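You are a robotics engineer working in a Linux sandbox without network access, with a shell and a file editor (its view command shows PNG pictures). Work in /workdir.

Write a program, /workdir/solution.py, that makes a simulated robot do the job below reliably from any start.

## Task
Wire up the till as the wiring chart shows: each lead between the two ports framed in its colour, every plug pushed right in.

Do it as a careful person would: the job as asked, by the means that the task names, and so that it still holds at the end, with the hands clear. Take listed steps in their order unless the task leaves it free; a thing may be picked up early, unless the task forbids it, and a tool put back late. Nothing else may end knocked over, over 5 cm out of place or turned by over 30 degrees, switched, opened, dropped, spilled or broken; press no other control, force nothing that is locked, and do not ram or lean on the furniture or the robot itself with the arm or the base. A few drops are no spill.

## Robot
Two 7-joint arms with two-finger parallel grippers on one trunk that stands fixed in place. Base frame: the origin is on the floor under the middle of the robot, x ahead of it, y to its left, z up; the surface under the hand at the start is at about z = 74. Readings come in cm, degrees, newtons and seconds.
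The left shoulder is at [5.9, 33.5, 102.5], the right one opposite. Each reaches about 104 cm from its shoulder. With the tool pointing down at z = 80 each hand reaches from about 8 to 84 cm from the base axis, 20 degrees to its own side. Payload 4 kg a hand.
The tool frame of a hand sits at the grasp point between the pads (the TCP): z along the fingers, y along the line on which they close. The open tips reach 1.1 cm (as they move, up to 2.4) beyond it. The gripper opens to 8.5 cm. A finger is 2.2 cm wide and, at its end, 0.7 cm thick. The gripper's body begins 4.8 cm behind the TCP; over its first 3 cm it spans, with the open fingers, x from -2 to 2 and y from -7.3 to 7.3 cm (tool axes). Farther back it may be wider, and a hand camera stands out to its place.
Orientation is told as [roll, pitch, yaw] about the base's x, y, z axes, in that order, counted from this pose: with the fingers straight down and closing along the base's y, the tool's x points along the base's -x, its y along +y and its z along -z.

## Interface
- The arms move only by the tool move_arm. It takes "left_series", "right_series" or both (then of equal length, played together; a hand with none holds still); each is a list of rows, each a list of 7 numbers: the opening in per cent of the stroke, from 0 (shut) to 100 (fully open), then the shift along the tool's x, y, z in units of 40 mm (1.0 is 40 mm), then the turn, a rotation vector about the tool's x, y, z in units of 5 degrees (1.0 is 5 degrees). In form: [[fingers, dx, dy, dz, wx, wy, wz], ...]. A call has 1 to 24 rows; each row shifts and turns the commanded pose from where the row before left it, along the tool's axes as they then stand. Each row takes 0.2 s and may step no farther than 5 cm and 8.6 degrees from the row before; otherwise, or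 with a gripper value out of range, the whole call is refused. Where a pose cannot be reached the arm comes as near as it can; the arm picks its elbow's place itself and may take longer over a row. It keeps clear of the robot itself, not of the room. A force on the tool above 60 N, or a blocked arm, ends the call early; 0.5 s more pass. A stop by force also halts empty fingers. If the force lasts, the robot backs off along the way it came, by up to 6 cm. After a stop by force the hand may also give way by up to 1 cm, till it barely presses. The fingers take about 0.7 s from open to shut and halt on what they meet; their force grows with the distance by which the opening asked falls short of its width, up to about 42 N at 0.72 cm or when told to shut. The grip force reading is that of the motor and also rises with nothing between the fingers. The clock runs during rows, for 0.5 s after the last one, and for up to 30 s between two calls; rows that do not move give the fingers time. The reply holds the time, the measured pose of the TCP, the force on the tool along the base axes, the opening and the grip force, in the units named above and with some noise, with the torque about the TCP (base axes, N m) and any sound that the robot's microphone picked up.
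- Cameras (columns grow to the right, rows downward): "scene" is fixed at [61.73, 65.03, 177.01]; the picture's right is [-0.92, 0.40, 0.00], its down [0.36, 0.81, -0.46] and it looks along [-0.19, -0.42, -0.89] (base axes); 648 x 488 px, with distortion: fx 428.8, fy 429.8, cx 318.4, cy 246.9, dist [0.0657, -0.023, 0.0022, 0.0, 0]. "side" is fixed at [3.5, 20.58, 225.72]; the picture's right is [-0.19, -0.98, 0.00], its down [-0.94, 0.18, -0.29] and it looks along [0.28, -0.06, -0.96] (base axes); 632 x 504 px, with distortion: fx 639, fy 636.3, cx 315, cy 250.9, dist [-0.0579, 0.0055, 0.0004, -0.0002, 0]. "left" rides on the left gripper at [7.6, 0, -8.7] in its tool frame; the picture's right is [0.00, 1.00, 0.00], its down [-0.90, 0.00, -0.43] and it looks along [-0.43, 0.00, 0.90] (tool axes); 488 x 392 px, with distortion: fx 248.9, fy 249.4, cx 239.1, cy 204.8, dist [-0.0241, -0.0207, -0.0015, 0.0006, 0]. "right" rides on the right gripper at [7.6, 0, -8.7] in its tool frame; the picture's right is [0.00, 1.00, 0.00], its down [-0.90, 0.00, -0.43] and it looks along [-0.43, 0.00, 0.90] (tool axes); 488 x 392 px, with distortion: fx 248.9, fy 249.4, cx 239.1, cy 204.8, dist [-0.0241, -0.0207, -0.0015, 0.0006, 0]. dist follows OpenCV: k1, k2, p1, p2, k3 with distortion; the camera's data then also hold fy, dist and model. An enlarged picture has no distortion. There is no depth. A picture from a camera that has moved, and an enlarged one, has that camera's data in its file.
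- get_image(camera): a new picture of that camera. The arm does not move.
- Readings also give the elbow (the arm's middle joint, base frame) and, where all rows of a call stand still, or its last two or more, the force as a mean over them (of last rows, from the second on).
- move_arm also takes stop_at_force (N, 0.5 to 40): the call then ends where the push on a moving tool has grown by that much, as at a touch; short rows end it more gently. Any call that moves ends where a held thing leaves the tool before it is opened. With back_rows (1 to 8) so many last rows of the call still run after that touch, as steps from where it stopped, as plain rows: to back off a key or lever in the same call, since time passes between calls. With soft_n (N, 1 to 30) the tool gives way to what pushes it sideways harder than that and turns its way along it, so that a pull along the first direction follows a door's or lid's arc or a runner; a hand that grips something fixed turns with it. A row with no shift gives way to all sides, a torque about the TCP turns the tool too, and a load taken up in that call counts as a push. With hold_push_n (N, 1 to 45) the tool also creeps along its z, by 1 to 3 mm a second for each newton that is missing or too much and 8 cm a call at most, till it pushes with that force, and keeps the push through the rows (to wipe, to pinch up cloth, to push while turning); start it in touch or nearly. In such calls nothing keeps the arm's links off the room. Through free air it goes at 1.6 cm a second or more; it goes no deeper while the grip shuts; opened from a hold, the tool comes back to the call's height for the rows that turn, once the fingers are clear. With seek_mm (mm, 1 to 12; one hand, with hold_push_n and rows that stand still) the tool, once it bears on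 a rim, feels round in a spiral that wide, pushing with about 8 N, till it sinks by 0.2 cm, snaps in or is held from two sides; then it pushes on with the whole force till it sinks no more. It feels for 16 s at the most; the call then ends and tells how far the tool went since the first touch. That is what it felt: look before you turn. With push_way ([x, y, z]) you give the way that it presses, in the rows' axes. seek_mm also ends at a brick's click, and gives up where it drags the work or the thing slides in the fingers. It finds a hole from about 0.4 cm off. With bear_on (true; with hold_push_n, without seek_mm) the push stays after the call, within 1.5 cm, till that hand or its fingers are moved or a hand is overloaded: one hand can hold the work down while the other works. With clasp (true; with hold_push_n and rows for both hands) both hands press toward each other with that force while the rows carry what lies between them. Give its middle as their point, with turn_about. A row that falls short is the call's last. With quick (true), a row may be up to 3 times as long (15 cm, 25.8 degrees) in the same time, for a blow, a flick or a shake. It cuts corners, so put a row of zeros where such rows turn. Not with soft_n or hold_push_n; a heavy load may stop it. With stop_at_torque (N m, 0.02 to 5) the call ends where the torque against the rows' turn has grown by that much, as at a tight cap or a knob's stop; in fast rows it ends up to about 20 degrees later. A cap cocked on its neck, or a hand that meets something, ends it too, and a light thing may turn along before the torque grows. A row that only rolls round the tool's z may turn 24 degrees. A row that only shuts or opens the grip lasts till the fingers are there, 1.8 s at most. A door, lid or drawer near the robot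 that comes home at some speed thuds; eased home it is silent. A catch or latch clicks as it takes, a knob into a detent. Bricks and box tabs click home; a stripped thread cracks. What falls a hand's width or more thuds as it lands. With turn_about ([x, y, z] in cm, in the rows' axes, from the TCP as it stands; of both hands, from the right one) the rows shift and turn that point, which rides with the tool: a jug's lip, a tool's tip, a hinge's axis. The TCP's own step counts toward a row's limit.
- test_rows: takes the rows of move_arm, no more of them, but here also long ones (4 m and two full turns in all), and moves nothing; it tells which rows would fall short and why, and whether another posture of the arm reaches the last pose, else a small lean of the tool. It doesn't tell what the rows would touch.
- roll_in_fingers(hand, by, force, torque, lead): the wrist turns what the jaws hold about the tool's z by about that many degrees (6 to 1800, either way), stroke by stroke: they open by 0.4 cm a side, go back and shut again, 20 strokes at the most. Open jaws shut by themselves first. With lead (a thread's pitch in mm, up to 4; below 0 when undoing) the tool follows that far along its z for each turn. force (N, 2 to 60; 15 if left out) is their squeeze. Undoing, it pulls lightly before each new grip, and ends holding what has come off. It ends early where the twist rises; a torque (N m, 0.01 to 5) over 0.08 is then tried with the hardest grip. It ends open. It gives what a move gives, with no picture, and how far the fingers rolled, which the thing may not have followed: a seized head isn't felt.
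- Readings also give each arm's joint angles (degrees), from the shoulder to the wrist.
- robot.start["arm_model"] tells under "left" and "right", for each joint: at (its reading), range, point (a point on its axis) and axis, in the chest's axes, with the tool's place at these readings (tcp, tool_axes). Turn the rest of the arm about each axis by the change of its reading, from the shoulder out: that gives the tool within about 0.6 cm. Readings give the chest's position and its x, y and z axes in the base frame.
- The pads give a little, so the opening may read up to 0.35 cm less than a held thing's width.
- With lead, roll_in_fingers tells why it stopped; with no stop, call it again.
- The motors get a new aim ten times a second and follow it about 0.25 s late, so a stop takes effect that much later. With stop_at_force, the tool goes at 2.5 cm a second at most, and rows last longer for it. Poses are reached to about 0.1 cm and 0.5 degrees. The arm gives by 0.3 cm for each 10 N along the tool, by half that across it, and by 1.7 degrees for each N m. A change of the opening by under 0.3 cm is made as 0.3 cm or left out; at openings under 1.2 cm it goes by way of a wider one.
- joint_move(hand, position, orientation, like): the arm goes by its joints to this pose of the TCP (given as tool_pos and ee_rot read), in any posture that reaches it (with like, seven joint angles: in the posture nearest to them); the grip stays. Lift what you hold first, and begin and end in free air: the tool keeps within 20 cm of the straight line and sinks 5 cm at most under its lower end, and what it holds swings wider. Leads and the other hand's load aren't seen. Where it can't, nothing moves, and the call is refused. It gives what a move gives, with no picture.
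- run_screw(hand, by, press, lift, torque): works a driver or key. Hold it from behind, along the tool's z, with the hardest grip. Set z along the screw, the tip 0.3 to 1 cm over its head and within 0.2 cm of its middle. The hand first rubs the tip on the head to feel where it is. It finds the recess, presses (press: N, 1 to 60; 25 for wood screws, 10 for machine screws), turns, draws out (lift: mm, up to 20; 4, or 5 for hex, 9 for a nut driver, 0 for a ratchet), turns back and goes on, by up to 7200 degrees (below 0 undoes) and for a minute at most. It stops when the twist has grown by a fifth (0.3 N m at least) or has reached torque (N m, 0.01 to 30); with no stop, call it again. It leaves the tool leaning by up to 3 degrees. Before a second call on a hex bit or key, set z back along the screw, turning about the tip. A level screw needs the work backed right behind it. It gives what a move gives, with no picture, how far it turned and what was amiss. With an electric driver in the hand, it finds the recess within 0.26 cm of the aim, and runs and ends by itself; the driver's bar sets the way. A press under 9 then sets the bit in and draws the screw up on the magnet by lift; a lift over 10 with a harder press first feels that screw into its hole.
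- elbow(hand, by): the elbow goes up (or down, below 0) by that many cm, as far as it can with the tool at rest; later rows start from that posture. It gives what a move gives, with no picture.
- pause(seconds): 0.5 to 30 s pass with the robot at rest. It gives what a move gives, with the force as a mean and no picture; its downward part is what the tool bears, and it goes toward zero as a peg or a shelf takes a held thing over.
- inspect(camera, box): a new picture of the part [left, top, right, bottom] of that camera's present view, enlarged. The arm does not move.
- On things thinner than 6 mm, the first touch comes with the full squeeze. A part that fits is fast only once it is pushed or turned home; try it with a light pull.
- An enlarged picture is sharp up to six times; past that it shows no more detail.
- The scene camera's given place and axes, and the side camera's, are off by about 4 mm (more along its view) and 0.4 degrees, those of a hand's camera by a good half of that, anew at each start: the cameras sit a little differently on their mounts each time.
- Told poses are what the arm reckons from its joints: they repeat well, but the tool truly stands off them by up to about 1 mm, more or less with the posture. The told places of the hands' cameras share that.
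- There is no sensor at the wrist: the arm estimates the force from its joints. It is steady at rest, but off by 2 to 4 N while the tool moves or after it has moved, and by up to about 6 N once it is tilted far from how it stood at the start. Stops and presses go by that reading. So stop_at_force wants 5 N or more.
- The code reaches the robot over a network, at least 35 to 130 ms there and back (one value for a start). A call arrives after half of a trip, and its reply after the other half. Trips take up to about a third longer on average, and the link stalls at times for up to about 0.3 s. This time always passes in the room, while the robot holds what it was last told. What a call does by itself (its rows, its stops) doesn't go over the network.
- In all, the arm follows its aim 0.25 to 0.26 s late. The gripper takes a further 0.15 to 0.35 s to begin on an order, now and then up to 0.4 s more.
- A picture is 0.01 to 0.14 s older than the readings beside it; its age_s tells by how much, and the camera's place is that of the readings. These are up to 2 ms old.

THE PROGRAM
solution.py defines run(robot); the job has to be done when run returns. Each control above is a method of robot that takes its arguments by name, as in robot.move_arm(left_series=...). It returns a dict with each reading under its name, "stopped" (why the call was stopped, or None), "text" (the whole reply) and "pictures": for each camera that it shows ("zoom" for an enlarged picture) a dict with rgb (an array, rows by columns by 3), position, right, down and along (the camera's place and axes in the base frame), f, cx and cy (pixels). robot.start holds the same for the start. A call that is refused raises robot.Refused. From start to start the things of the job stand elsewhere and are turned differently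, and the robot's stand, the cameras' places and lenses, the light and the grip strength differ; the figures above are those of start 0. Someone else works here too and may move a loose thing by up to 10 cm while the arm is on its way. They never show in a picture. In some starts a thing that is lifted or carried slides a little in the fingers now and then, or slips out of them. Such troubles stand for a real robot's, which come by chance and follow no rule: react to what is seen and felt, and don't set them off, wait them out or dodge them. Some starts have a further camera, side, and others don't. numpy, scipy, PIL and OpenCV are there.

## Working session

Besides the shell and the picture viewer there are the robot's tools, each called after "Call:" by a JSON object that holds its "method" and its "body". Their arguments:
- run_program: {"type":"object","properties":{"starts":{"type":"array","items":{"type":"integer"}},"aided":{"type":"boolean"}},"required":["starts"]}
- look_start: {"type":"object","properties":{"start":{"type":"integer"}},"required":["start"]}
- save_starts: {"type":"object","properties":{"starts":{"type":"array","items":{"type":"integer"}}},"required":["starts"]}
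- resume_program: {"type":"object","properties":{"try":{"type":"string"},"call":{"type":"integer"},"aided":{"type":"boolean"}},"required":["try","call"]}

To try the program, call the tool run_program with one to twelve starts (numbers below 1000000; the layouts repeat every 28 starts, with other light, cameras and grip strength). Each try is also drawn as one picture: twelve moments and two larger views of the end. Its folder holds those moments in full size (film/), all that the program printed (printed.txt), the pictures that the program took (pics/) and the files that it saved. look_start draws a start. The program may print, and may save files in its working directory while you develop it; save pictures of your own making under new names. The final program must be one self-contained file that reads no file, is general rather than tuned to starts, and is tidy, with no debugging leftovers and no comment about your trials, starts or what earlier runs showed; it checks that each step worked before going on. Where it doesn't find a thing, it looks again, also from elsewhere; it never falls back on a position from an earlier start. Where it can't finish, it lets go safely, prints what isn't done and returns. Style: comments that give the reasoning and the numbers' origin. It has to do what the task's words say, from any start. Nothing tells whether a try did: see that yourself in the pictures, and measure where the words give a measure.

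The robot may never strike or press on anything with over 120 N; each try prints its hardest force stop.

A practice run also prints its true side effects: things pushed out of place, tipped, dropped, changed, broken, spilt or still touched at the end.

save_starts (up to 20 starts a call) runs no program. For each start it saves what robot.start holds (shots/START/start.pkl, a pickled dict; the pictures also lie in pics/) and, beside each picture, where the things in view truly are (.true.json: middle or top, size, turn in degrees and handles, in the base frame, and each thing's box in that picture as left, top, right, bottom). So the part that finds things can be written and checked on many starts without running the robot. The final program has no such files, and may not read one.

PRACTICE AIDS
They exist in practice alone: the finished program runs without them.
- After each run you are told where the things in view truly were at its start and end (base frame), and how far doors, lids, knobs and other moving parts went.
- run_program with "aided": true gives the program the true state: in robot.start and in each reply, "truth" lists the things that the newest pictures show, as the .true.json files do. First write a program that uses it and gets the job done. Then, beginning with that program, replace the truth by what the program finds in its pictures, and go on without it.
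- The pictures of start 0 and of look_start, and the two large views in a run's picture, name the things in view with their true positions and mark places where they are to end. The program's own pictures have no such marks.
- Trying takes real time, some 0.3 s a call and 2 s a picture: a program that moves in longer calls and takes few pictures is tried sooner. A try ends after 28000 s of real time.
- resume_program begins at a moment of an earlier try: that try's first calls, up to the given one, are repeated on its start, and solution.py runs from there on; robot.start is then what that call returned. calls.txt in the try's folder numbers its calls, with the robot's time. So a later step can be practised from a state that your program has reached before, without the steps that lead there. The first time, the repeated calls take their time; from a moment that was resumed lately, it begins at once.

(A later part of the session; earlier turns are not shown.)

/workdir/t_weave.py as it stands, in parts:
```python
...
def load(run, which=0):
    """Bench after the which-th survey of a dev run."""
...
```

Call:
{"method": "run_program", "body": {"starts": [305,400,403,406,409,412,415,418,421,424,427,430]}}

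```text
start 305: the program ran to its end; ended at 686 s after 583 calls; force stops 0; side effects: none; picture: runs/044_start305/film.png
truly, at the start (base frame, cm): yellow lead middle [31.6, 3.9, 74.4]; yellow plug middle [44.8, 1.5, 74.5], turned -83.0 degrees; yellow plug middle [43.1, 11.2, 74.5], turned -82.0 degrees; blue lead middle [30.9, 30.4, 74.3]; blue plug middle [44.3, 33.7, 74.7], turned -55.0 degrees; blue plug middle [38.5, 41.9, 74.7], turned -55.0 degrees; green lead middle [28.7, -19.9, 74.3]; green plug middle [38.7, -10.7, 74.5], turned -69.0 degrees; green plug middle [42.3, -20.1, 74.5], turned -69.0 degrees; red lead middle [31.8, 2.7, 74.4]; red plug middle [45.5, 6.0, 74.6], turned -91.0 degrees; red plug middle [43.7, -3.9, 74.6], turned -96.0 degrees; white lead middle [30.6, -33.0, 74.3]; white plug middle [44.2, -31.9, 74.6], turned -107.0 degrees; white plug middle [41.3, -41.4, 74.6], turned -107.0 degrees; receipt printer middle [56.7, 23.4, 79.9], turned -87.0 degrees
truly, at the end (base frame, cm): yellow lead middle [38.8, 23.8, 76.1]; yellow plug middle [49.9, 11.0, 78.1], turned -91.0 degrees; yellow plug middle [49.7, 37.0, 78.0], turned -86.0 degrees; blue lead middle [37.9, 14.7, 75.8]; blue plug middle [50.0, 5.6, 78.0], turned -91.0 degrees; blue plug middle [50.1, 23.4, 78.0], turned -89.0 degrees; green lead middle [38.6, -11.7, 75.6]; green plug middle [49.7, 0.0, 78.0], turned -89.0 degrees; green plug middle [49.9, -20.5, 78.0], turned -90.0 degrees; red lead middle [38.6, -17.1, 76.0]; red plug middle [49.9, -5.5, 78.0], turned -90.0 degrees; red plug middle [50.1, -30.3, 78.0], turned -91.0 degrees; white lead middle [39.4, -25.7, 75.9]; white plug middle [49.5, -11.0, 78.0], turned -89.0 degrees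; white plug middle [50.0, -40.0, 78.0], turned -91.0 degrees; receipt printer middle [58.1, 23.4, 79.9], turned -90.0 degrees
All ten plugs were seen to be right in.

start 400: the program ran to its end; ended at 640 s after 548 calls; force stops 0; side effects: none; picture: runs/044_start400/film.png
truly, at the start (base frame, cm): yellow lead middle [39.6, 19.3, 74.3]; yellow plug middle [52.7, 15.7, 74.5], turned -84.0 degrees; yellow plug middle [51.7, 25.6, 74.5], turned -84.0 degrees; blue lead middle [36.6, 38.2, 74.3]; blue plug middle [49.1, 32.4, 74.7], turned -94.0 degrees; blue plug middle [49.7, 42.4, 74.7], turned -94.0 degrees; green lead middle [39.0, -15.6, 74.3]; green plug middle [51.8, -11.3, 74.5], turned -93.0 degrees; green plug middle [51.3, -21.3, 74.5], turned -93.0 degrees; red lead middle [38.0, 3.6, 74.3]; red plug middle [51.1, 8.2, 74.6], turned -92.0 degrees; red plug middle [50.7, -1.8, 74.6], turned -92.0 degrees; white lead middle [40.1, -31.7, 74.3]; white plug middle [51.9, -24.9, 74.6], turned -82.0 degrees; white plug middle [53.3, -34.8, 74.6], turned -82.0 degrees; receipt printer middle [68.0, 28.5, 79.9], turned -90.0 degrees
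truly, at the end (base frame, cm): yellow lead middle [48.9, 28.8, 76.0]; yellow plug middle [59.9, 16.0, 78.0], turned -90.0 degrees; yellow plug middle [59.5, 42.8, 78.0], turned -82.0 degrees; blue lead middle [48.0, 19.7, 75.8]; blue plug middle [60.1, 10.5, 78.0], turned -91.0 degrees; blue plug middle [60.1, 28.5, 78.0], turned -90.0 degrees; green lead middle [48.6, -6.5, 75.6]; green plug middle [59.9, 5.0, 78.0], turned -90.0 degrees; green plug middle [59.9, -15.5, 77.9], turned -90.0 degrees; red lead middle [48.8, -12.0, 75.9]; red plug middle [60.0, -0.5, 78.0], turned -90.0 degrees; red plug middle [60.1, -25.3, 78.0], turned -91.0 degrees; white lead middle [49.6, -20.6, 75.9]; white plug middle [60.0, -6.1, 78.0], turned -89.0 degrees; white plug middle [60.0, -35.0, 78.0], turned -91.0 degrees; receipt printer middle [68.1, 28.5, 79.9], turned -90.0 degrees
All ten plugs were seen to be right in.

start 403: the program ran to its end; ended at 760 s after 642 calls; force stops 0; side effects: none; picture: runs/044_start403/film.png
truly, at the start (base frame, cm): yellow lead middle [38.8, 0.7, 74.3]; yellow plug middle [51.8, -3.2, 74.5], turned -85.0 degrees; yellow plug middle [51.0, 6.7, 74.5], turned -85.0 degrees; blue lead middle [37.5, 23.3, 74.3]; blue plug middle [51.1, 25.4, 74.7], turned -60.0 degrees; blue plug middle [46.1, 34.0, 74.7], turned -60.0 degrees; green lead middle [34.5, -15.4, 74.3]; green plug middle [44.4, -6.1, 74.5], turned -68.0 degrees; green plug middle [48.1, -15.4, 74.5], turned -68.0 degrees; red lead middle [41.3, -1.5, 74.5]; red plug middle [54.7, 1.2, 74.6], turned -101.0 degrees; red plug middle [52.8, -8.6, 74.6], turned -101.0 degrees; white lead middle [31.6, -32.8, 74.2]; white plug middle [45.1, -31.7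, 74.6], turned -107.0 degrees; white plug middle [42.2, -41.3, 74.6], turned -107.0 degrees
truly, at the end (base frame, cm): yellow lead middle [48.9, 19.3, 76.0]; yellow plug middle [59.9, 6.2, 78.0], turned -90.0 degrees; yellow plug middle [59.6, 32.1, 78.0], turned -93.0 degrees; blue lead middle [47.9, 10.1, 75.8]; blue plug middle [60.1, 0.8, 78.0], turned -92.0 degrees; blue plug middle [60.1, 18.8, 78.0], turned -90.0 degrees; green lead middle [48.8, -16.6, 75.6]; green plug middle [59.9, -4.8, 78.0], turned -90.0 degrees; green plug middle [59.9, -25.5, 78.0], turned -90.0 degrees; red lead middle [48.9, -22.1, 76.1]; red plug middle [60.2, -10.3, 78.0], turned -89.0 degrees; red plug middle [60.2, -35.3, 78.0], turned -91.0 degrees; white lead middle [49.7, -30.7, 75.9]; white plug middle [59.9, -15.8, 78.0], turned -88.0 degrees; white plug middle [59.9, -45.3, 78.0], turned -92.0 degrees; receipt printer middle [68.1, 18.8, 79.9], turned -90.0 degrees
All ten plugs were seen to be right in.

start 406: the program ran to its end; ended at 718 s after 584 calls; force stops 0; side effects: none; picture: runs/044_start406/film.png
truly, at the start (base frame, cm): yellow lead middle [46.6, 7.1, 74.3]; yellow plug middle [59.8, 3.8, 74.5], turned -82.0 degrees; yellow plug middle [58.4, 13.7, 74.5], turned -82.0 degrees; blue lead middle [50.9, 27.6, 74.3]; blue plug middle [64.6, 27.4, 74.7], turned -69.0 degrees; blue plug middle [61.1, 36.8, 74.7], turned -69.0 degrees; green lead middle [46.2, -10.1, 74.3]; green plug middle [59.2, -6.3, 74.5], turned -88.0 degrees; green plug middle [58.3, -16.1, 74.5], turned -95.0 degrees; red lead middle [49.7, -9.0, 74.4]; red plug middle [60.5, -1.7, 74.6], turned -82.0 degrees; red plug middle [64.1, -11.4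, 74.6], turned -81.0 degrees; white lead middle [50.2, -46.0, 74.3]; white plug middle [59.6, -36.2, 74.6], turned -65.0 degrees; white plug middle [63.8, -45.2, 74.6], turned -65.0 degrees
truly, at the end (base frame, cm): yellow lead middle [59.2, 15.8, 76.0]; yellow plug middle [69.9, 6.6, 77.9], turned -93.0 degrees; yellow plug middle [69.4, 30.1, 78.0], turned -79.0 degrees; blue lead middle [58.0, 10.1, 76.0]; blue plug middle [70.1, 1.0, 78.0], turned -90.0 degrees; blue plug middle [70.1, 18.4, 78.0], turned -90.0 degrees; green lead middle [58.3, -15.1, 75.8]; green plug middle [69.9, -4.5, 78.0], turned -90.0 degrees; green plug middle [69.9, -25.5, 78.0], turned -90.0 degrees; red lead middle [58.9, -23.0, 76.0]; red plug middle [70.1, -10.1, 78.0], turned -90.0 degrees; red plug middle [70.2, -35.6, 78.0], turned -90.0 degrees; white lead middle [59.8, -30.6, 75.9]; white plug middle [69.9, -15.6, 78.0], turned -88.0 degrees; white plug middle [69.9, -45.5, 78.0], turned -90.0 degrees; receipt printer middle [78.1, 18.5, 79.9], turned -90.0 degrees
All ten plugs were seen to be right in.

start 409: the program ran to its end; ended at 837 s after 661 calls; force stops 0; side effects: none; picture: runs/044_start409/film.png
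truly, at the start (base frame, cm): yellow lead middle [31.7, 1.8, 74.2]; yellow plug middle [45.3, 1.7, 74.5], turned -69.0 degrees; yellow plug middle [41.7, 11.0, 74.5], turned -69.0 degrees; blue lead middle [29.6, 24.3, 74.1]; blue plug middle [41.3, 17.1, 74.7], turned -100.0 degrees; blue plug middle [43.1, 26.9, 74.7], turned -100.0 degrees; green lead middle [38.8, -26.4, 74.4]; green plug middle [46.6, -15.3, 74.5], turned -57.0 degrees; green plug middle [52.1, -23.7, 74.5], turned -57.0 degrees; red lead middle [43.0, 7.1, 74.6]; red plug middle [56.4, 4.7, 74.6], turned -122.0 degrees; red plug middle [51.2, -3.8, 74.6], turned -122.0 degrees; white lead middle [32.2, -34.3, 74.3]; white plug middle [42.1, -24.9, 74.6], turned -68.0 degrees; white plug middle [45.8, -34.2, 74.6], turned -68.0 degrees; card terminal middle [68.0, -20.5, 77.6], turned -90.0 degrees
truly, at the end (base frame, cm): yellow lead middle [48.9, 23.5, 76.1]; yellow plug middle [59.9, 11.0, 78.1], turned -90.0 degrees; yellow plug middle [59.9, 36.5, 78.0], turned -88.0 degrees; blue lead middle [48.0, 14.9, 75.8]; blue plug middle [60.1, 5.5, 78.0], turned -91.0 degrees; blue plug middle [60.1, 24.0, 78.0], turned -90.0 degrees; green lead middle [48.7, -11.6, 75.7]; green plug middle [59.9, 0.0, 78.0], turned -90.0 degrees; green plug middle [59.9, -20.5, 77.9], turned -90.0 degrees; red lead middle [48.9, -17.2, 76.1]; red plug middle [60.2, -5.5, 78.0], turned -90.0 degrees; red plug middle [60.1, -30.3, 78.0], turned -90.0 degrees; white lead middle [49.4, -25.6, 75.9]; white plug middle [59.9, -11.1, 77.9], turned -88.0 degrees; white plug middle [59.8, -39.9, 77.9], turned -91.0 degrees; receipt printer middle [68.1, 24.0, 79.9], turned -90.0 degrees
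All ten plugs were seen to be right in.

start 412: the program ran to its end; ended at 748 s after 617 calls; force stops 0; side effects: none; picture: runs/044_start412/film.png
truly, at the start (base frame, cm): yellow lead middle [42.7, 20.3, 74.3]; yellow plug middle [52.3, 10.7, 74.5], turned -113.0 degrees; yellow plug middle [56.3, 19.9, 74.5], turned -113.0 degrees; blue lead middle [32.4, 27.5, 74.3]; blue plug middle [45.0, 22.0, 74.7], turned -92.0 degrees; blue plug middle [45.3, 32.0, 74.7], turned -92.0 degrees; green lead middle [37.3, -10.1, 74.4]; green plug middle [50.9, -4.8, 74.5], turned -86.0 degrees; green plug middle [48.9, -15.2, 74.5], turned -85.0 degrees; red lead middle [37.9, -3.4, 74.3]; red plug middle [50.9, 0.9, 74.6], turned -92.0 degrees; red plug middle [50.5, -9.0, 74.6], turned -92.0 degrees; white lead middle [34.5, -42.8, 74.3]; white plug middle [41.5, -31.1, 74.6], turned -53.0 degrees; white plug middle [47.5, -39.1, 74.6], turned -53.0 degrees; price display middle [68.0, -35.3, 84.4], turned -90.0 degrees
truly, at the end (base frame, cm): yellow lead middle [49.7, 21.0, 76.0]; yellow plug middle [59.9, 6.6, 78.0], turned -91.0 degrees; yellow plug middle [59.9, 33.3, 78.1], turned -90.0 degrees; blue lead middle [47.9, 10.1, 75.9]; blue plug middle [60.1, 1.1, 78.0], turned -90.0 degrees; blue plug middle [60.1, 18.9, 78.0], turned -89.0 degrees; green lead middle [48.2, -15.4, 75.8]; green plug middle [59.9, -4.5, 78.0], turned -88.0 degrees; green plug middle [59.9, -25.5, 78.0], turned -90.0 degrees; red lead middle [48.8, -22.6, 76.0]; red plug middle [60.1, -9.9, 78.0], turned -90.0 degrees; red plug middle [60.2, -35.3, 78.0], turned -90.0 degrees; white lead middle [49.7, -30.3, 75.9]; white plug middle [59.8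, -15.5, 78.0], turned -88.0 degrees; white plug middle [59.9, -44.9, 78.0], turned -89.0 degrees; receipt printer middle [68.1, 18.9, 79.9], turned -90.0 degrees
All ten plugs were seen to be right in.

start 415: the program ran to its end; ended at 764 s after 623 calls; force stops 0; side effects: none; picture: runs/044_start415/film.png
truly, at the start (base frame, cm): yellow lead middle [33.1, 20.4, 74.4]; yellow plug middle [46.4, 15.4, 74.6], turned -85.0 degrees; yellow plug middle [44.9, 25.4, 74.5], turned -95.0 degrees; blue lead middle [36.4, 32.0, 74.4]; blue plug middle [49.9, 34.0, 74.7], turned -65.0 degrees; blue plug middle [45.2, 42.5, 74.7], turned -60.0 degrees; green lead middle [42.3, -15.5, 74.3]; green plug middle [53.9, -8.5, 74.5], turned -81.0 degrees; green plug middle [55.5, -18.4, 74.5], turned -81.0 degrees; red lead middle [41.5, 10.3, 74.4]; red plug middle [55.4, 10.7, 74.6], turned -109.0 degrees; red plug middle [52.0, 1.3, 74.6], turned -111.0 degrees; white lead middle [32.4, -22.7, 74.3]; white plug middle [43.2, -14.3, 74.7], turned -72.0 degrees; white plug middle [45.9, -23.9, 74.6], turned -74.0 degrees; card terminal middle [68.0, -15.5, 77.6], turned -90.0 degrees
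truly, at the end (base frame, cm): yellow lead middle [49.2, 29.1, 76.0]; yellow plug middle [59.9, 15.7, 78.1], turned -90.0 degrees; yellow plug middle [59.6, 42.8, 78.0], turned -83.0 degrees; blue lead middle [48.0, 19.7, 75.8]; blue plug middle [60.1, 10.3, 78.0], turned -91.0 degrees; blue plug middle [60.0, 28.9, 78.0], turned -89.0 degrees; green lead middle [48.2, -5.3, 75.8]; green plug middle [59.9, 4.7, 78.0], turned -90.0 degrees; green plug middle [59.9, -15.5, 77.9], turned -90.0 degrees; red lead middle [48.7, -12.9, 76.0]; red plug middle [60.2, -0.8, 78.0], turned -90.0 degrees; red plug middle [60.2, -25.3, 78.0], turned -90.0 degrees; white lead middle [49.5, -20.8, 75.9]; white plug middle [59.9, -6.4, 78.0], turned -88.0 degrees; white plug middle [59.7, -35.6, 78.0], turned -95.0 degrees; receipt printer middle [68.1, 28.9, 79.9], turned -90.0 degrees
All ten plugs were seen to be right in.

start 418: the program ran to its end; ended at 760 s after 645 calls; force stops 0; side effects: none; picture: runs/044_start418/film.png
truly, at the start (base frame, cm): yellow lead middle [40.2, 15.9, 74.3]; yellow plug middle [53.1, 11.8, 74.5], turned -86.0 degrees; yellow plug middle [52.4, 21.8, 74.5], turned -86.0 degrees; blue lead middle [45.7, 35.7, 74.3]; blue plug middle [58.4, 30.3, 74.7], turned -92.0 degrees; blue plug middle [58.7, 40.3, 74.7], turned -92.0 degrees; green lead middle [37.8, -7.8, 74.3]; green plug middle [50.6, -3.3, 74.5], turned -90.0 degrees; green plug middle [50.2, -13.3, 74.5], turned -89.0 degrees; red lead middle [42.2, -6.0, 74.4]; red plug middle [52.1, 2.5, 74.6], turned -81.0 degrees; red plug middle [56.9, -7.5, 74.6], turned -72.0 degrees; white lead middle [42.2, -26.3, 74.3]; white plug middle [55.8, -26.1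, 74.6], turned -111.0 degrees; white plug middle [52.3, -35.5, 74.6], turned -111.0 degrees; receipt printer middle [71.0, 23.8, 79.9], turned -87.0 degrees
truly, at the end (base frame, cm): yellow lead middle [53.9, 23.8, 75.9]; yellow plug middle [64.9, 10.6, 77.9], turned -94.0 degrees; yellow plug middle [64.9, 36.9, 78.0], turned -89.0 degrees; blue lead middle [53.0, 14.1, 75.8]; blue plug middle [65.1, 4.9, 78.0], turned -91.0 degrees; blue plug middle [65.0, 23.8, 78.0], turned -88.0 degrees; green lead middle [53.1, -10.7, 75.7]; green plug middle [64.9, -0.6, 78.0], turned -89.0 degrees; green plug middle [64.9, -20.5, 77.9], turned -90.0 degrees; red lead middle [53.8, -18.8, 76.1]; red plug middle [65.1, -6.1, 78.0], turned -90.0 degrees; red plug middle [65.2, -31.8, 78.0], turned -90.0 degrees; white lead middle [54.7, -26.4, 75.9]; white plug middle [64.9, -11.6, 78.0], turned -89.0 degrees; white plug middle [64.8, -41.2, 78.0], turned -92.0 degrees; receipt printer middle [73.0, 24.0, 79.9], turned -89.0 degrees
All ten plugs were seen to be right in.

start 421: the program ran to its end; ended at 737 s after 630 calls; force stops 0; side effects: none; picture: runs/044_start421/film.png
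truly, at the start (base frame, cm): yellow lead middle [33.1, 2.3, 74.4]; yellow plug middle [47.0, 3.2, 74.5], turned -69.0 degrees; yellow plug middle [42.3, 11.8, 74.5], turned -67.0 degrees; blue lead middle [31.2, 29.1, 74.3]; blue plug middle [41.8, 20.4, 74.7], turned -108.0 degrees; blue plug middle [44.9, 29.9, 74.7], turned -108.0 degrees; green lead middle [26.4, -8.7, 74.4]; green plug middle [39.6, -10.6, 74.5], turned -116.0 degrees; green plug middle [34.9, -19.5, 74.5], turned -118.0 degrees; red lead middle [35.7, -13.3, 74.4]; red plug middle [46.9, -7.6, 74.6], turned -74.0 degrees; red plug middle [49.8, -17.2, 74.6], turned -73.0 degrees; white lead middle [37.5, -38.1, 74.3]; white plug middle [50.7, -34.9, 74.6], turned -98.0 degrees; white plug middle [49.3, -44.8, 74.6], turned -98.0 degrees; receipt printer middle [60.4, 12.1, 79.9], turned -88.0 degrees
truly, at the end (base frame, cm): yellow lead middle [47.4, 9.0, 76.8]; yellow plug middle [54.8, 0.3, 78.0], turned -88.0 degrees; yellow plug middle [54.9, 26.5, 78.1], turned -90.0 degrees; blue lead middle [42.9, 3.0, 76.2]; blue plug middle [55.1, -5.1, 78.0], turned -91.0 degrees; blue plug middle [55.1, 12.2, 78.0], turned -88.0 degrees; green lead middle [46.0, -15.2, 76.8]; green plug middle [54.9, -10.6, 78.0], turned -91.0 degrees; green plug middle [54.9, -30.5, 78.0], turned -93.0 degrees; red lead middle [43.8, -27.1, 75.9]; red plug middle [55.1, -16.1, 78.0], turned -90.0 degrees; red plug middle [55.2, -40.3, 78.0], turned -90.0 degrees; white lead middle [44.5, -35.8, 75.8]; white plug middle [54.9, -21.7, 78.0], turned -89.0 degrees; white plug middle [54.9, -50.0, 78.0], turned -91.0 degrees; receipt printer middle [63.1, 12.2, 79.9], turned -90.0 degrees
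All ten plugs were seen to be right in.

start 424: the program ran to its end; ended at 766 s after 663 calls; force stops 0; side effects: none; picture: runs/044_start424/film.png
truly, at the start (base frame, cm): yellow lead middle [35.1, 8.5, 74.3]; yellow plug middle [45.7, 0.0, 74.6], turned -106.0 degrees; yellow plug middle [48.8, 9.7, 74.5], turned -106.0 degrees; blue lead middle [33.9, 36.5, 74.3]; blue plug middle [44.9, 28.2, 74.7], turned -106.0 degrees; blue plug middle [47.6, 37.8, 74.7], turned -106.0 degrees; green lead middle [36.8, -22.5, 74.3]; green plug middle [46.3, -13.0, 74.5], turned -67.0 degrees; green plug middle [50.3, -21.9, 74.6], turned -66.0 degrees; red lead middle [39.3, -2.4, 74.3]; red plug middle [51.1, 4.7, 74.6], turned -83.0 degrees; red plug middle [52.9, -5.1, 74.6], turned -80.0 degrees; white lead middle [36.8, -26.7, 74.4]; white plug middle [51.5, -28.7, 74.6], turned -113.0 degrees; white plug middle [44.5, -36.4, 74.6], turned -113.0 degrees; receipt printer middle [65.2, 23.7, 79.9], turned -92.0 degrees
truly, at the end (base frame, cm): yellow lead middle [46.8, 22.5, 76.0]; yellow plug middle [59.9, 11.2, 78.0], turned -94.0 degrees; yellow plug middle [56.5, 34.8, 78.0], turned -77.0 degrees; blue lead middle [47.9, 14.6, 76.0]; blue plug middle [60.1, 5.5, 78.0], turned -91.0 degrees; blue plug middle [60.1, 23.6, 78.0], turned -91.0 degrees; green lead middle [48.7, -11.7, 75.6]; green plug middle [59.9, 0.0, 78.0], turned -90.0 degrees; green plug middle [59.9, -20.5, 77.9], turned -90.0 degrees; red lead middle [48.8, -17.1, 76.0]; red plug middle [60.1, -5.5, 78.0], turned -90.0 degrees; red plug middle [60.2, -30.3, 78.0], turned -90.0 degrees; white lead middle [49.5, -25.5, 75.9]; white plug middle [59.9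, -11.1, 78.0], turned -88.0 degrees; white plug middle [59.7, -40.3, 78.0], turned -95.0 degrees; receipt printer middle [68.1, 23.5, 79.9], turned -90.0 degrees
All ten plugs were seen to be right in.

start 427: the program ran to its end; ended at 771 s after 627 calls; force stops 0; side effects: none; picture: runs/044_start427/film.png
truly, at the start (base frame, cm): yellow lead middle [35.3, 12.4, 74.3]; yellow plug middle [48.2, 7.9, 74.5], turned -88.0 degrees; yellow plug middle [47.8, 17.9, 74.5], turned -88.0 degrees; blue lead middle [41.1, 30.2, 74.3]; blue plug middle [53.7, 24.7, 74.7], turned -92.0 degrees; blue plug middle [54.1, 34.6, 74.7], turned -92.0 degrees; green lead middle [40.9, -7.3, 74.4]; green plug middle [54.3, -6.1, 74.5], turned -106.0 degrees; green plug middle [51.5, -15.7, 74.5], turned -106.0 degrees; red lead middle [39.5, -4.0, 74.3]; red plug middle [53.0, -0.7, 74.6], turned -97.0 degrees; red plug middle [51.7, -10.6, 74.6], turned -97.0 degrees; white lead middle [38.1, -45.0, 74.3]; white plug middle [49.9, -38.2, 74.6], turned -81.0 degrees; white plug middle [51.3, -48.0, 74.6], turned -81.0 degrees; receipt printer middle [66.6, 18.6, 79.9], turned -93.0 degrees
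truly, at the end (base frame, cm): yellow lead middle [48.9, 19.8, 75.9]; yellow plug middle [59.9, 6.9, 78.0], turned -92.0 degrees; yellow plug middle [59.9, 32.8, 78.0], turned -89.0 degrees; blue lead middle [47.9, 9.8, 75.9]; blue plug middle [60.1, 1.3, 78.0], turned -90.0 degrees; blue plug middle [60.1, 18.5, 78.1], turned -91.0 degrees; green lead middle [48.3, -15.2, 75.7]; green plug middle [59.9, -4.2, 78.0], turned -89.0 degrees; green plug middle [59.9, -25.4, 77.9], turned -91.0 degrees; red lead middle [48.9, -22.6, 76.0]; red plug middle [60.2, -9.7, 78.0], turned -90.0 degrees; red plug middle [60.2, -35.3, 78.0], turned -90.0 degrees; white lead middle [49.8, -30.2, 75.9]; white plug middle [59.9, -15.3, 78.0], turned -88.0 degrees; white plug middle [59.8, -45.4, 78.0], turned -93.0 degrees; receipt printer middle [68.1, 18.5, 79.9], turned -90.0 degrees
All ten plugs were seen to be right in.

start 430: the program ran to its end; ended at 706 s after 563 calls; force stops 0; side effects: none; picture: runs/044_start430/film.png
truly, at the start (base frame, cm): yellow lead middle [46.2, -0.2, 74.5]; yellow plug middle [60.1, -0.3, 74.5], turned -70.0 degrees; yellow plug middle [55.6, 9.4, 74.6], turned -67.0 degrees; blue lead middle [36.3, 22.6, 74.2]; blue plug middle [48.5, 16.4, 74.7], turned -96.0 degrees; blue plug middle [49.5, 26.3, 74.7], turned -96.0 degrees; green lead middle [44.8, -34.3, 74.3]; green plug middle [54.1, -24.5, 74.5], turned -65.0 degrees; green plug middle [58.3, -33.5, 74.5], turned -65.0 degrees; red lead middle [45.5, 1.5, 74.3]; red plug middle [59.1, 4.1, 74.6], turned -96.0 degrees; red plug middle [57.2, -5.6, 74.6], turned -101.0 degrees; white lead middle [42.1, -43.1, 74.4]; white plug middle [54.6, -37.8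, 74.7], turned -90.0 degrees; white plug middle [54.9, -47.9, 74.6], turned -89.0 degrees; receipt printer middle [71.3, 14.0, 79.9], turned -92.0 degrees
truly, at the end (base frame, cm): yellow lead middle [53.9, 14.5, 76.0]; yellow plug middle [64.9, 1.7, 78.0], turned -91.0 degrees; yellow plug middle [64.9, 27.5, 78.0], turned -89.0 degrees; blue lead middle [52.9, 5.2, 75.9]; blue plug middle [65.1, -3.8, 78.0], turned -90.0 degrees; blue plug middle [65.1, 13.9, 78.0], turned -90.0 degrees; green lead middle [53.2, -19.8, 75.7]; green plug middle [64.9, -9.4, 78.0], turned -88.0 degrees; green plug middle [64.9, -29.9, 78.0], turned -91.0 degrees; red lead middle [53.8, -27.4, 76.0]; red plug middle [65.1, -14.8, 78.0], turned -90.0 degrees; red plug middle [65.1, -40.3, 78.0], turned -90.0 degrees; white lead middle [54.5, -34.6, 76.0]; white plug middle [65.0, -20.3, 78.0], turned -89.0 degrees; white plug middle [64.7, -49.7, 78.0], turned -98.0 degrees; receipt printer middle [73.1, 13.9, 79.9], turned -90.0 degrees
All ten plugs were seen to be right in.
```

View /workdir/runs/044_start424/film.png

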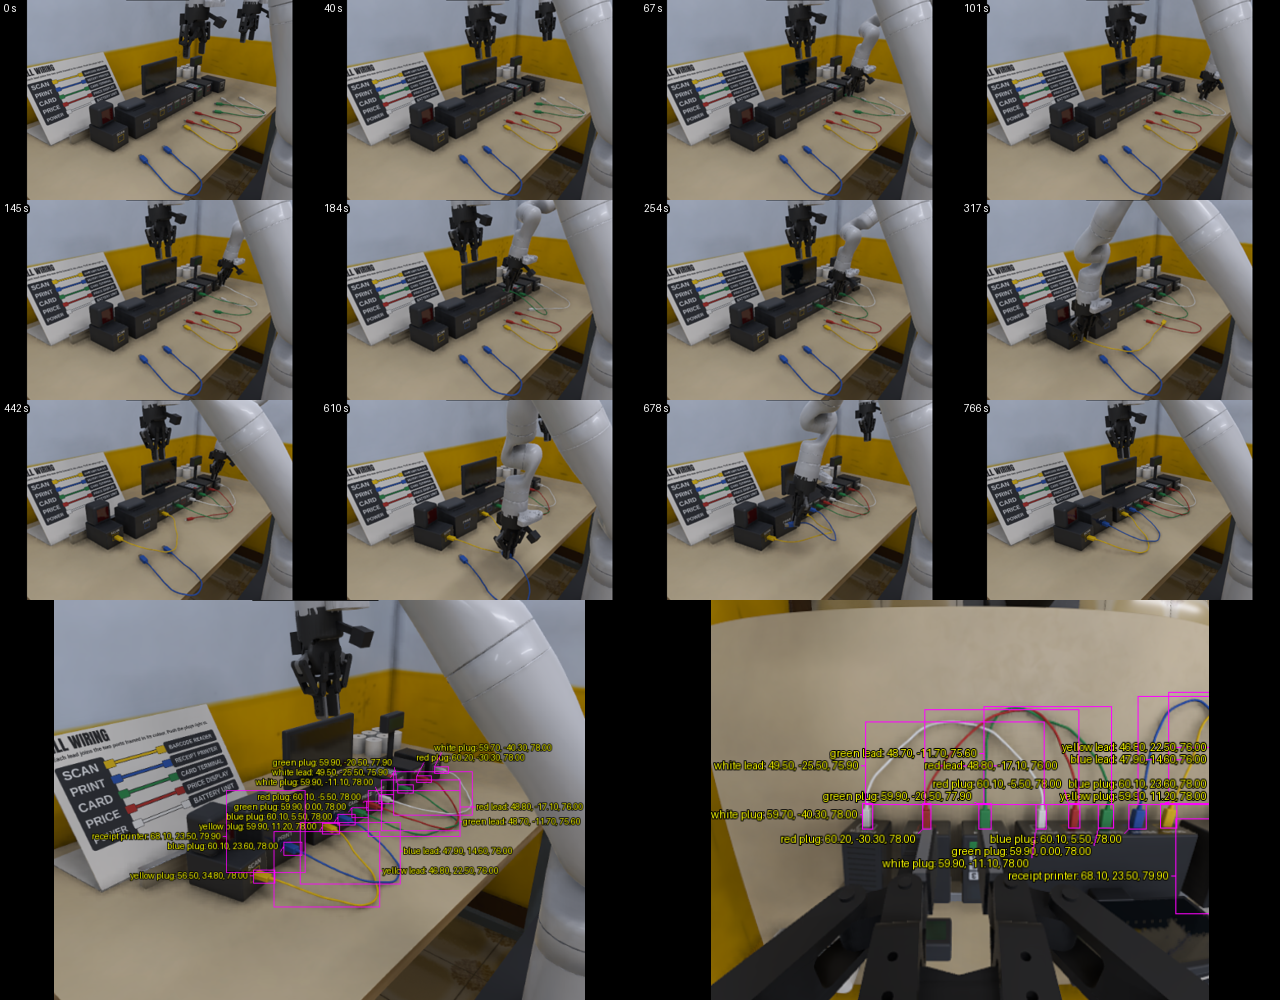

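View /workdir/runs/044_start421/film.png

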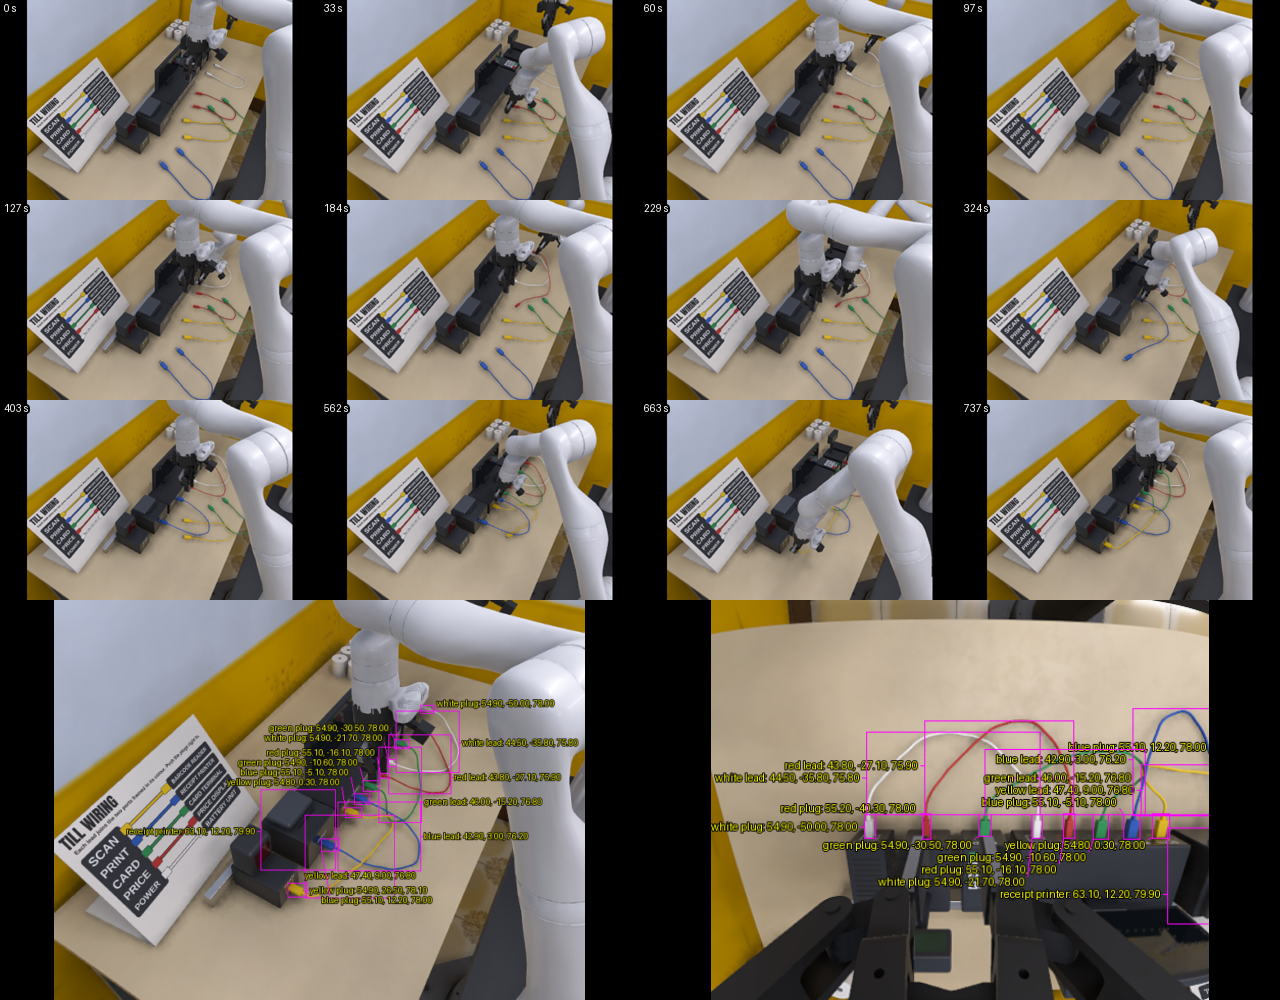

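```bash
cd /workdir; for r in runs/044_*; do echo $r $(cat $r/printed.txt | tr '\n' '|') $(ls $r/pics | wc -l); done; ls runs/044_start424/pics | tail -30; grep -n "def run" -B2 -A60 solution.py | tail -110
```

```text
runs/044_start305 All ten plugs were seen to be right in.| 210
runs/044_start400 All ten plugs were seen to be right in.| 200
runs/044_start403 All ten plugs were seen to be right in.| 232
runs/044_start406 All ten plugs were seen to be right in.| 216
runs/044_start409 All ten plugs were seen to be right in.| 222
runs/044_start412 All ten plugs were seen to be right in.| 220
runs/044_start415 All ten plugs were seen to be right in.| 212
runs/044_start418 All ten plugs were seen to be right in.| 224
runs/044_start421 All ten plugs were seen to be right in.| 226
runs/044_start424 All ten plugs were seen to be right in.| 252
runs/044_start427 All ten plugs were seen to be right in.| 220
runs/044_start430 All ten plugs were seen to be right in.| 200
615_zoom.json
615_zoom.png
618_zoom.json
618_zoom.png
621_zoom.json
621_zoom.png
627_zoom.json
627_zoom.png
658_zoom.json
658_zoom.png
663_zoom.json
663_zoom.png
668_zoom.json
668_zoom.png
673_zoom.json
673_zoom.png
678_zoom.json
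678_zoom.png
683_zoom.json
683_zoom.png
690_zoom.json
690_zoom.png
695_zoom.json
695_zoom.png
701_zoom.json
701_zoom.png
706_zoom.json
706_zoom.png
711_zoom.json
711_zoom.png
1975-
1976-
1977:def run(robot):
1978-    job = Job(robot)
1979-    job.prepare()
1980-    job.wire()
1981-    job.withdraw()
1982-    undone = job.undone()
1983-    print('Not done: ' + '; '.join(undone) + '.' if undone else 'All ten plugs were seen to be right in.')
```

```bash
cd /workdir; python - <<'E'
import cv2,glob,os,json,numpy as np
rows=[]
for run in ('424','406','430'):
    zs=sorted(glob.glob(f'runs/044_start{run}/pics/*_zoom.png'),key=lambda p:int(os.path.basename(p).split('_')[0]))[-11:]
    P=[(json.load(open(z[:-4]+'.json'))['position'][1],z) for z in zs]
    P.sort()
    print(run,[(round(y),os.path.basename(z)[:3]) for y,z in P])
    pick=[P[0],P[1],P[-2],P[-1]]
    rows.append(np.hstack([cv2.resize(cv2.imread(z),(366,294)) for _,z in pick]))
cv2.imwrite('view/a.png',np.vstack(rows))
E
```

```text
424 [(-39, '663'), (-30, '668'), (-21, '673'), (-11, '678'), (-5, '683'), (0, '690'), (5, '695'), (11, '701'), (24, '706'), (24, '658'), (33, '711')]
406 [(-46, '580'), (-36, '585'), (-25, '590'), (-16, '595'), (-10, '600'), (-10, '575'), (-5, '608'), (1, '615'), (6, '620'), (18, '625'), (29, '630')]
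430 [(-48, '560'), (-40, '565'), (-30, '570'), (-20, '576'), (-15, '581'), (-9, '586'), (-4, '591'), (2, '598'), (14, '603'), (27, '555'), (28, '608')]
```

View /workdir/view/a.png

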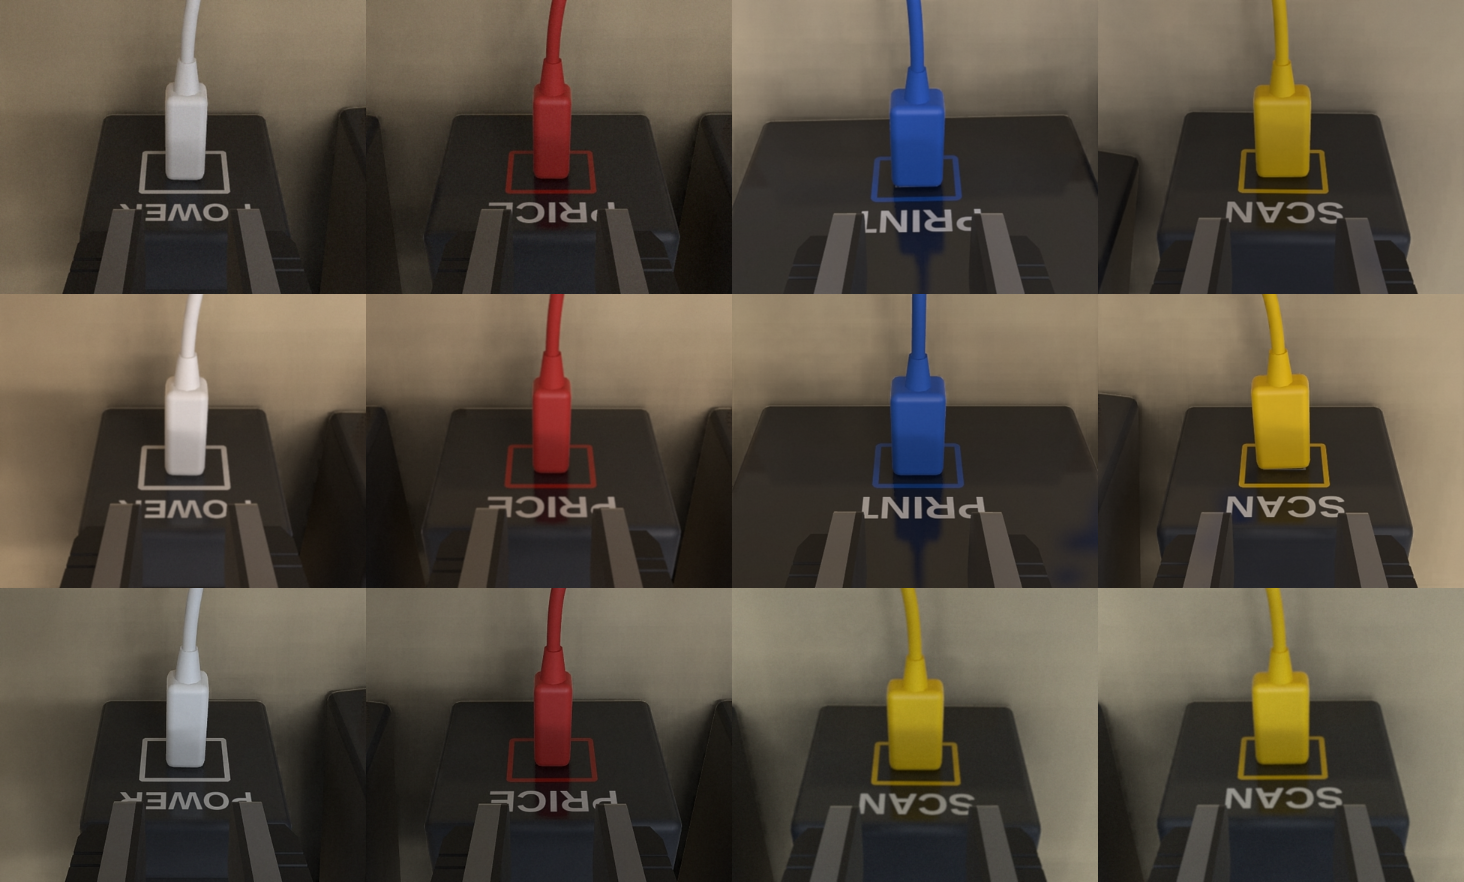

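```bash
cd /workdir; sed -n 100,112p runs/044_start406/calls.txt | cut -c1-200; for r in runs/044_*; do echo $r snap $(grep -c snap $r/calls.txt) thud $(grep -ci thud $r/calls.txt) left $(grep -ciE "left the|slip" $r/calls.txt); done; ls runs/044_start406; grep -nE "#|\"\"\"" solution.py | grep -iE "trial|tried|run[s ]|start[s ]|earlier|practice|seen in|showed|debug" | cut -c1-170; grep -n "print(\|open(\|imwrite\|truth" solution.py
```

```text
100 109.4 s inspect
101 110.5 s move_arm
102 111.4 s move_arm
103 111.5 s inspect
104 113.9 s move_arm
105 118.0 s move_arm
106 121.4 s move_arm
107 125.5 s move_arm
108 125.5 s inspect
109 125.7 s test_rows
110 127.1 s move_arm
111 128.1 s move_arm
112 129.1 s move_arm
runs/044_start305 snap 0 thud 0 left 0
runs/044_start400 snap 0 thud 0 left 0
runs/044_start403 snap 0 thud 0 left 0
runs/044_start406 snap 0 thud 0 left 0
runs/044_start409 snap 0 thud 0 left 0
runs/044_start412 snap 0 thud 0 left 0
runs/044_start415 snap 0 thud 0 left 0
runs/044_start418 snap 0 thud 0 left 0
runs/044_start421 snap 0 thud 0 left 0
runs/044_start424 snap 0 thud 0 left 0
runs/044_start427 snap 0 thud 0 left 0
runs/044_start430 snap 0 thud 0 left 0
calls.txt
film
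film.png
pics
printed.txt
solution.py
698:    """Whether another lead runs between the fingers, or under one of them.
937:    confirmed: bool = False   # the last close look showed that plug right in
1171:        # The cord will run out from both plugs in a bow, and bury the plugs that lie under that.
1983:    print('Not done: ' + '; '.join(undone) + '.' if undone else 'All ten plugs were seen to be right in.')
```

```bash
cd /workdir; sed -n '/def pick\b/,$p' solution.py | head -5; grep -n "def " solution.py | sed -n '/def prepare/,$p' ; sed -n '/    def prepare/,$p' solution.py | head -150
```

```text
1935:    def prepare(self):
1946:    def wire(self):
1963:    def withdraw(self):
1968:    def undone(self):
1977:def run(robot):
    def prepare(self):
        """Get the cameras' errors, the ports and the table's height; each has a usable default."""
        for action in (self.go_home, self.check_camera):
            for hand in self.hands:
                with suppress(Trouble):
                    action(hand)
        self.find_ports()
        for hand in self.hands:
            with suppress(Trouble):
                self.gauge_table(hand)

    def wire(self):
        """Seat plug after plug and then look at them all once more, till three rounds have got nowhere."""
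        ports, idle = self.bench.ports, 0
        for _ in range(MOST_ROUNDS):
            if all(port.seated for port in ports):
                for port in ports:
                    with suppress(Trouble):
                        self.check(port)
                if all(port.confirmed for port in ports):
                    return
                idle += 1
            else:
                with suppress(Trouble):
                    idle += not self.step()
            if idle == 3:
                return

    def withdraw(self):
        for hand in self.hands:
            with suppress(Trouble):
                self.travel(hand, self.lookout(hand, self.bench.middle + hand.side * 24))

    def undone(self):
        """What isn't done, in words."""
        ports = self.bench.ports
        colours = [port.colour for port in ports]
        return ([f'a {colour} port was not found' for colour in KINDS if colours.count(colour) < 2]
                + [f'no plug was seen right in at the {port.colour} port at y = {port.pose[1]:.0f}'
                   for port in ports if not port.confirmed])


def run(robot):
    job = Job(robot)
    job.prepare()
    job.wire()
    job.withdraw()
    undone = job.undone()
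    print('Not done: ' + '; '.join(undone) + '.' if undone else 'All ten plugs were seen to be right in.')
```

```bash
cd /workdir; sed -n '/    def check(self/,/^    def [a-z_]*(self.*/p' solution.py | head -50; grep -n "def seat_of\|def plug_gap\|def seated\|def standing_out\|def fit_plug" -A28 solution.py | head -90
```

```text
    def check(self, port, hand=None):
        """See that a port's plug is right in and its device in its place, and set that right by the plug."""
        hand, kind = hand or self.hands_for(port.pose[1])[0], KINDS[port.colour]
        port.confirmed = False
        hand.open_to(kind.width + SPARE)
        for mend in (True, True, False):
            plug = self.plug_in_port(hand, port)
            port.seated = plug is not None
            # The catch takes about 0.5 cm short of home, and the picture is good to 0.15 cm.
            short = port.seated and (port.pose - plug)[:3] @ heading(port.pose[5]) > 0.25
            # Sliding back to the rail makes up to 3 cm.
            astray = np.linalg.norm(port.pose[:2] - port.first[:2]) > 4.0 or abs(port.pose[5] - port.first[5]) > 20
            port.confirmed = port.seated and not short
            if not (mend and port.seated and (short or astray)):
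                return
            try:
                hold = self.grasp(hand, port.colour, plug)
                if short:
                    self.push(hand, hold, port)
                else:
                    with suppress(Trouble):
                        hand.move(hold.tool_for(level(port.first, plug[2])), step=0.5, loaded=True, stop_at_force=20.0)
                    self.bench.port_moved(port, level(hold.plug_at(hand.tool), port.pose[2]))
            finally:
                self.let_go(hand, kind.width)

    # ------------------------------------------------------------ the whole job

    def step(self):
507:def fit_plug(sight, colour, pose, slack, reaches=(0.4, 0.2, 0.1)):
508-    """A plug's exact pose from its silhouette, and the share of the silhouette that fits."""
509-    pose, seen = fit(sight.view, pose, slack, lambda p: plug_outline(sight.view, p, KINDS[colour]),
510-                     peaks(falling(sight.masks[colour]), 0.08), reaches)
511-    return pose, seen.mean()
512-
513-
514-def front_edge(sight, colour, pose):
515-    """How far ahead of this pose a held plug's top really ends, within 0.7 cm.
516-
517-    It is where the colour first fades, going forward; the frame beyond has the same colour.
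518-    The search begins clear of the pads, whose shadow hides a white plug's colour.
519-    """
520-    kind, along = KINDS[colour], np.arange(-0.9, 0.7, 0.04)
521-    lanes = flat(along, (-0.3 * kind.width, 0.3 * kind.width)) + kind.height / 2 * UP
522-    profile = sight.amount([colour], placed(pose, lanes)).reshape(-1, 2).mean(1)
523-    top = profile[along < -0.3].argmax()
524-    faded = along[top:][profile[top:] < 0.6 * profile[top]]
525-    return faded[0] if len(faded) and profile[top] > 0.4 else 0.0
526-
527-
528-def dipped(pose, kind, by):
529-    """A held plug's pose after its tip has dipped by an angle. A load at its sleeve turns it about its front edge."""
530-    edge = [-ROUNDING, 0, kind.height / 2 - ROUNDING]
531-    angles = pose[3:] + [0, by, 0]
532-    return np.r_[placed(pose, edge) - turned(*angles) @ edge, angles]
533-
534-
535-def held_dip(sight, colour, pose):
```

```bash
cd /workdir; python - <<'E'
import cv2,numpy as np
ims=[cv2.imread(f'runs/044_start{r}/pics/{n}_zoom.png') for r,n in (('406','630'),('406','620'),('424','711'))]
cv2.imwrite('view/a.png',np.hstack([cv2.resize(i[90:290,165:325],None,fx=3,fy=3,interpolation=cv2.INTER_CUBIC) for i in ims]))
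E
```

```text
(no output)
```

View /workdir/view/a.png

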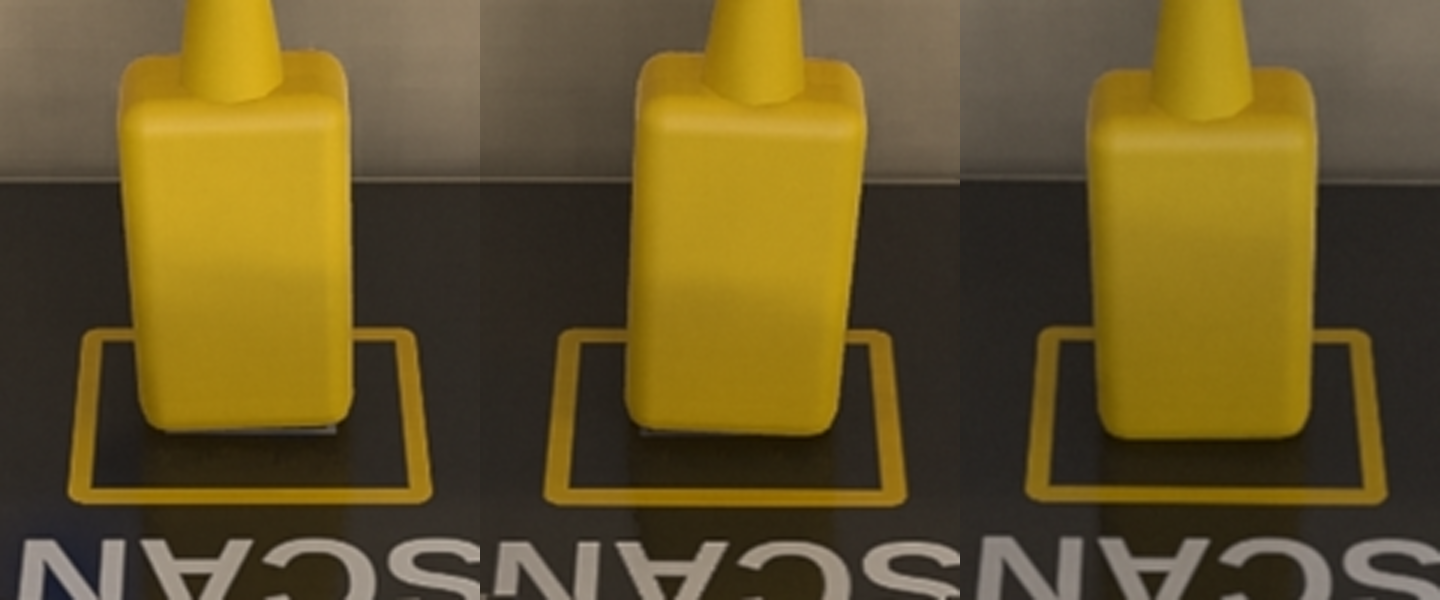

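```bash
cd /workdir; cmp solution.py runs/044_start430/solution.py && echo "solution.py is the file that ran"; grep -nE "^(import|from) " solution.py
```

```text
solution.py is the file that ran
5:from contextlib import suppress
6:from dataclasses import dataclass
7:from itertools import permutations, product
9:import cv2
10:import numpy as np
11:from scipy import ndimage
12:from scipy.spatial.transform import Rotation
```

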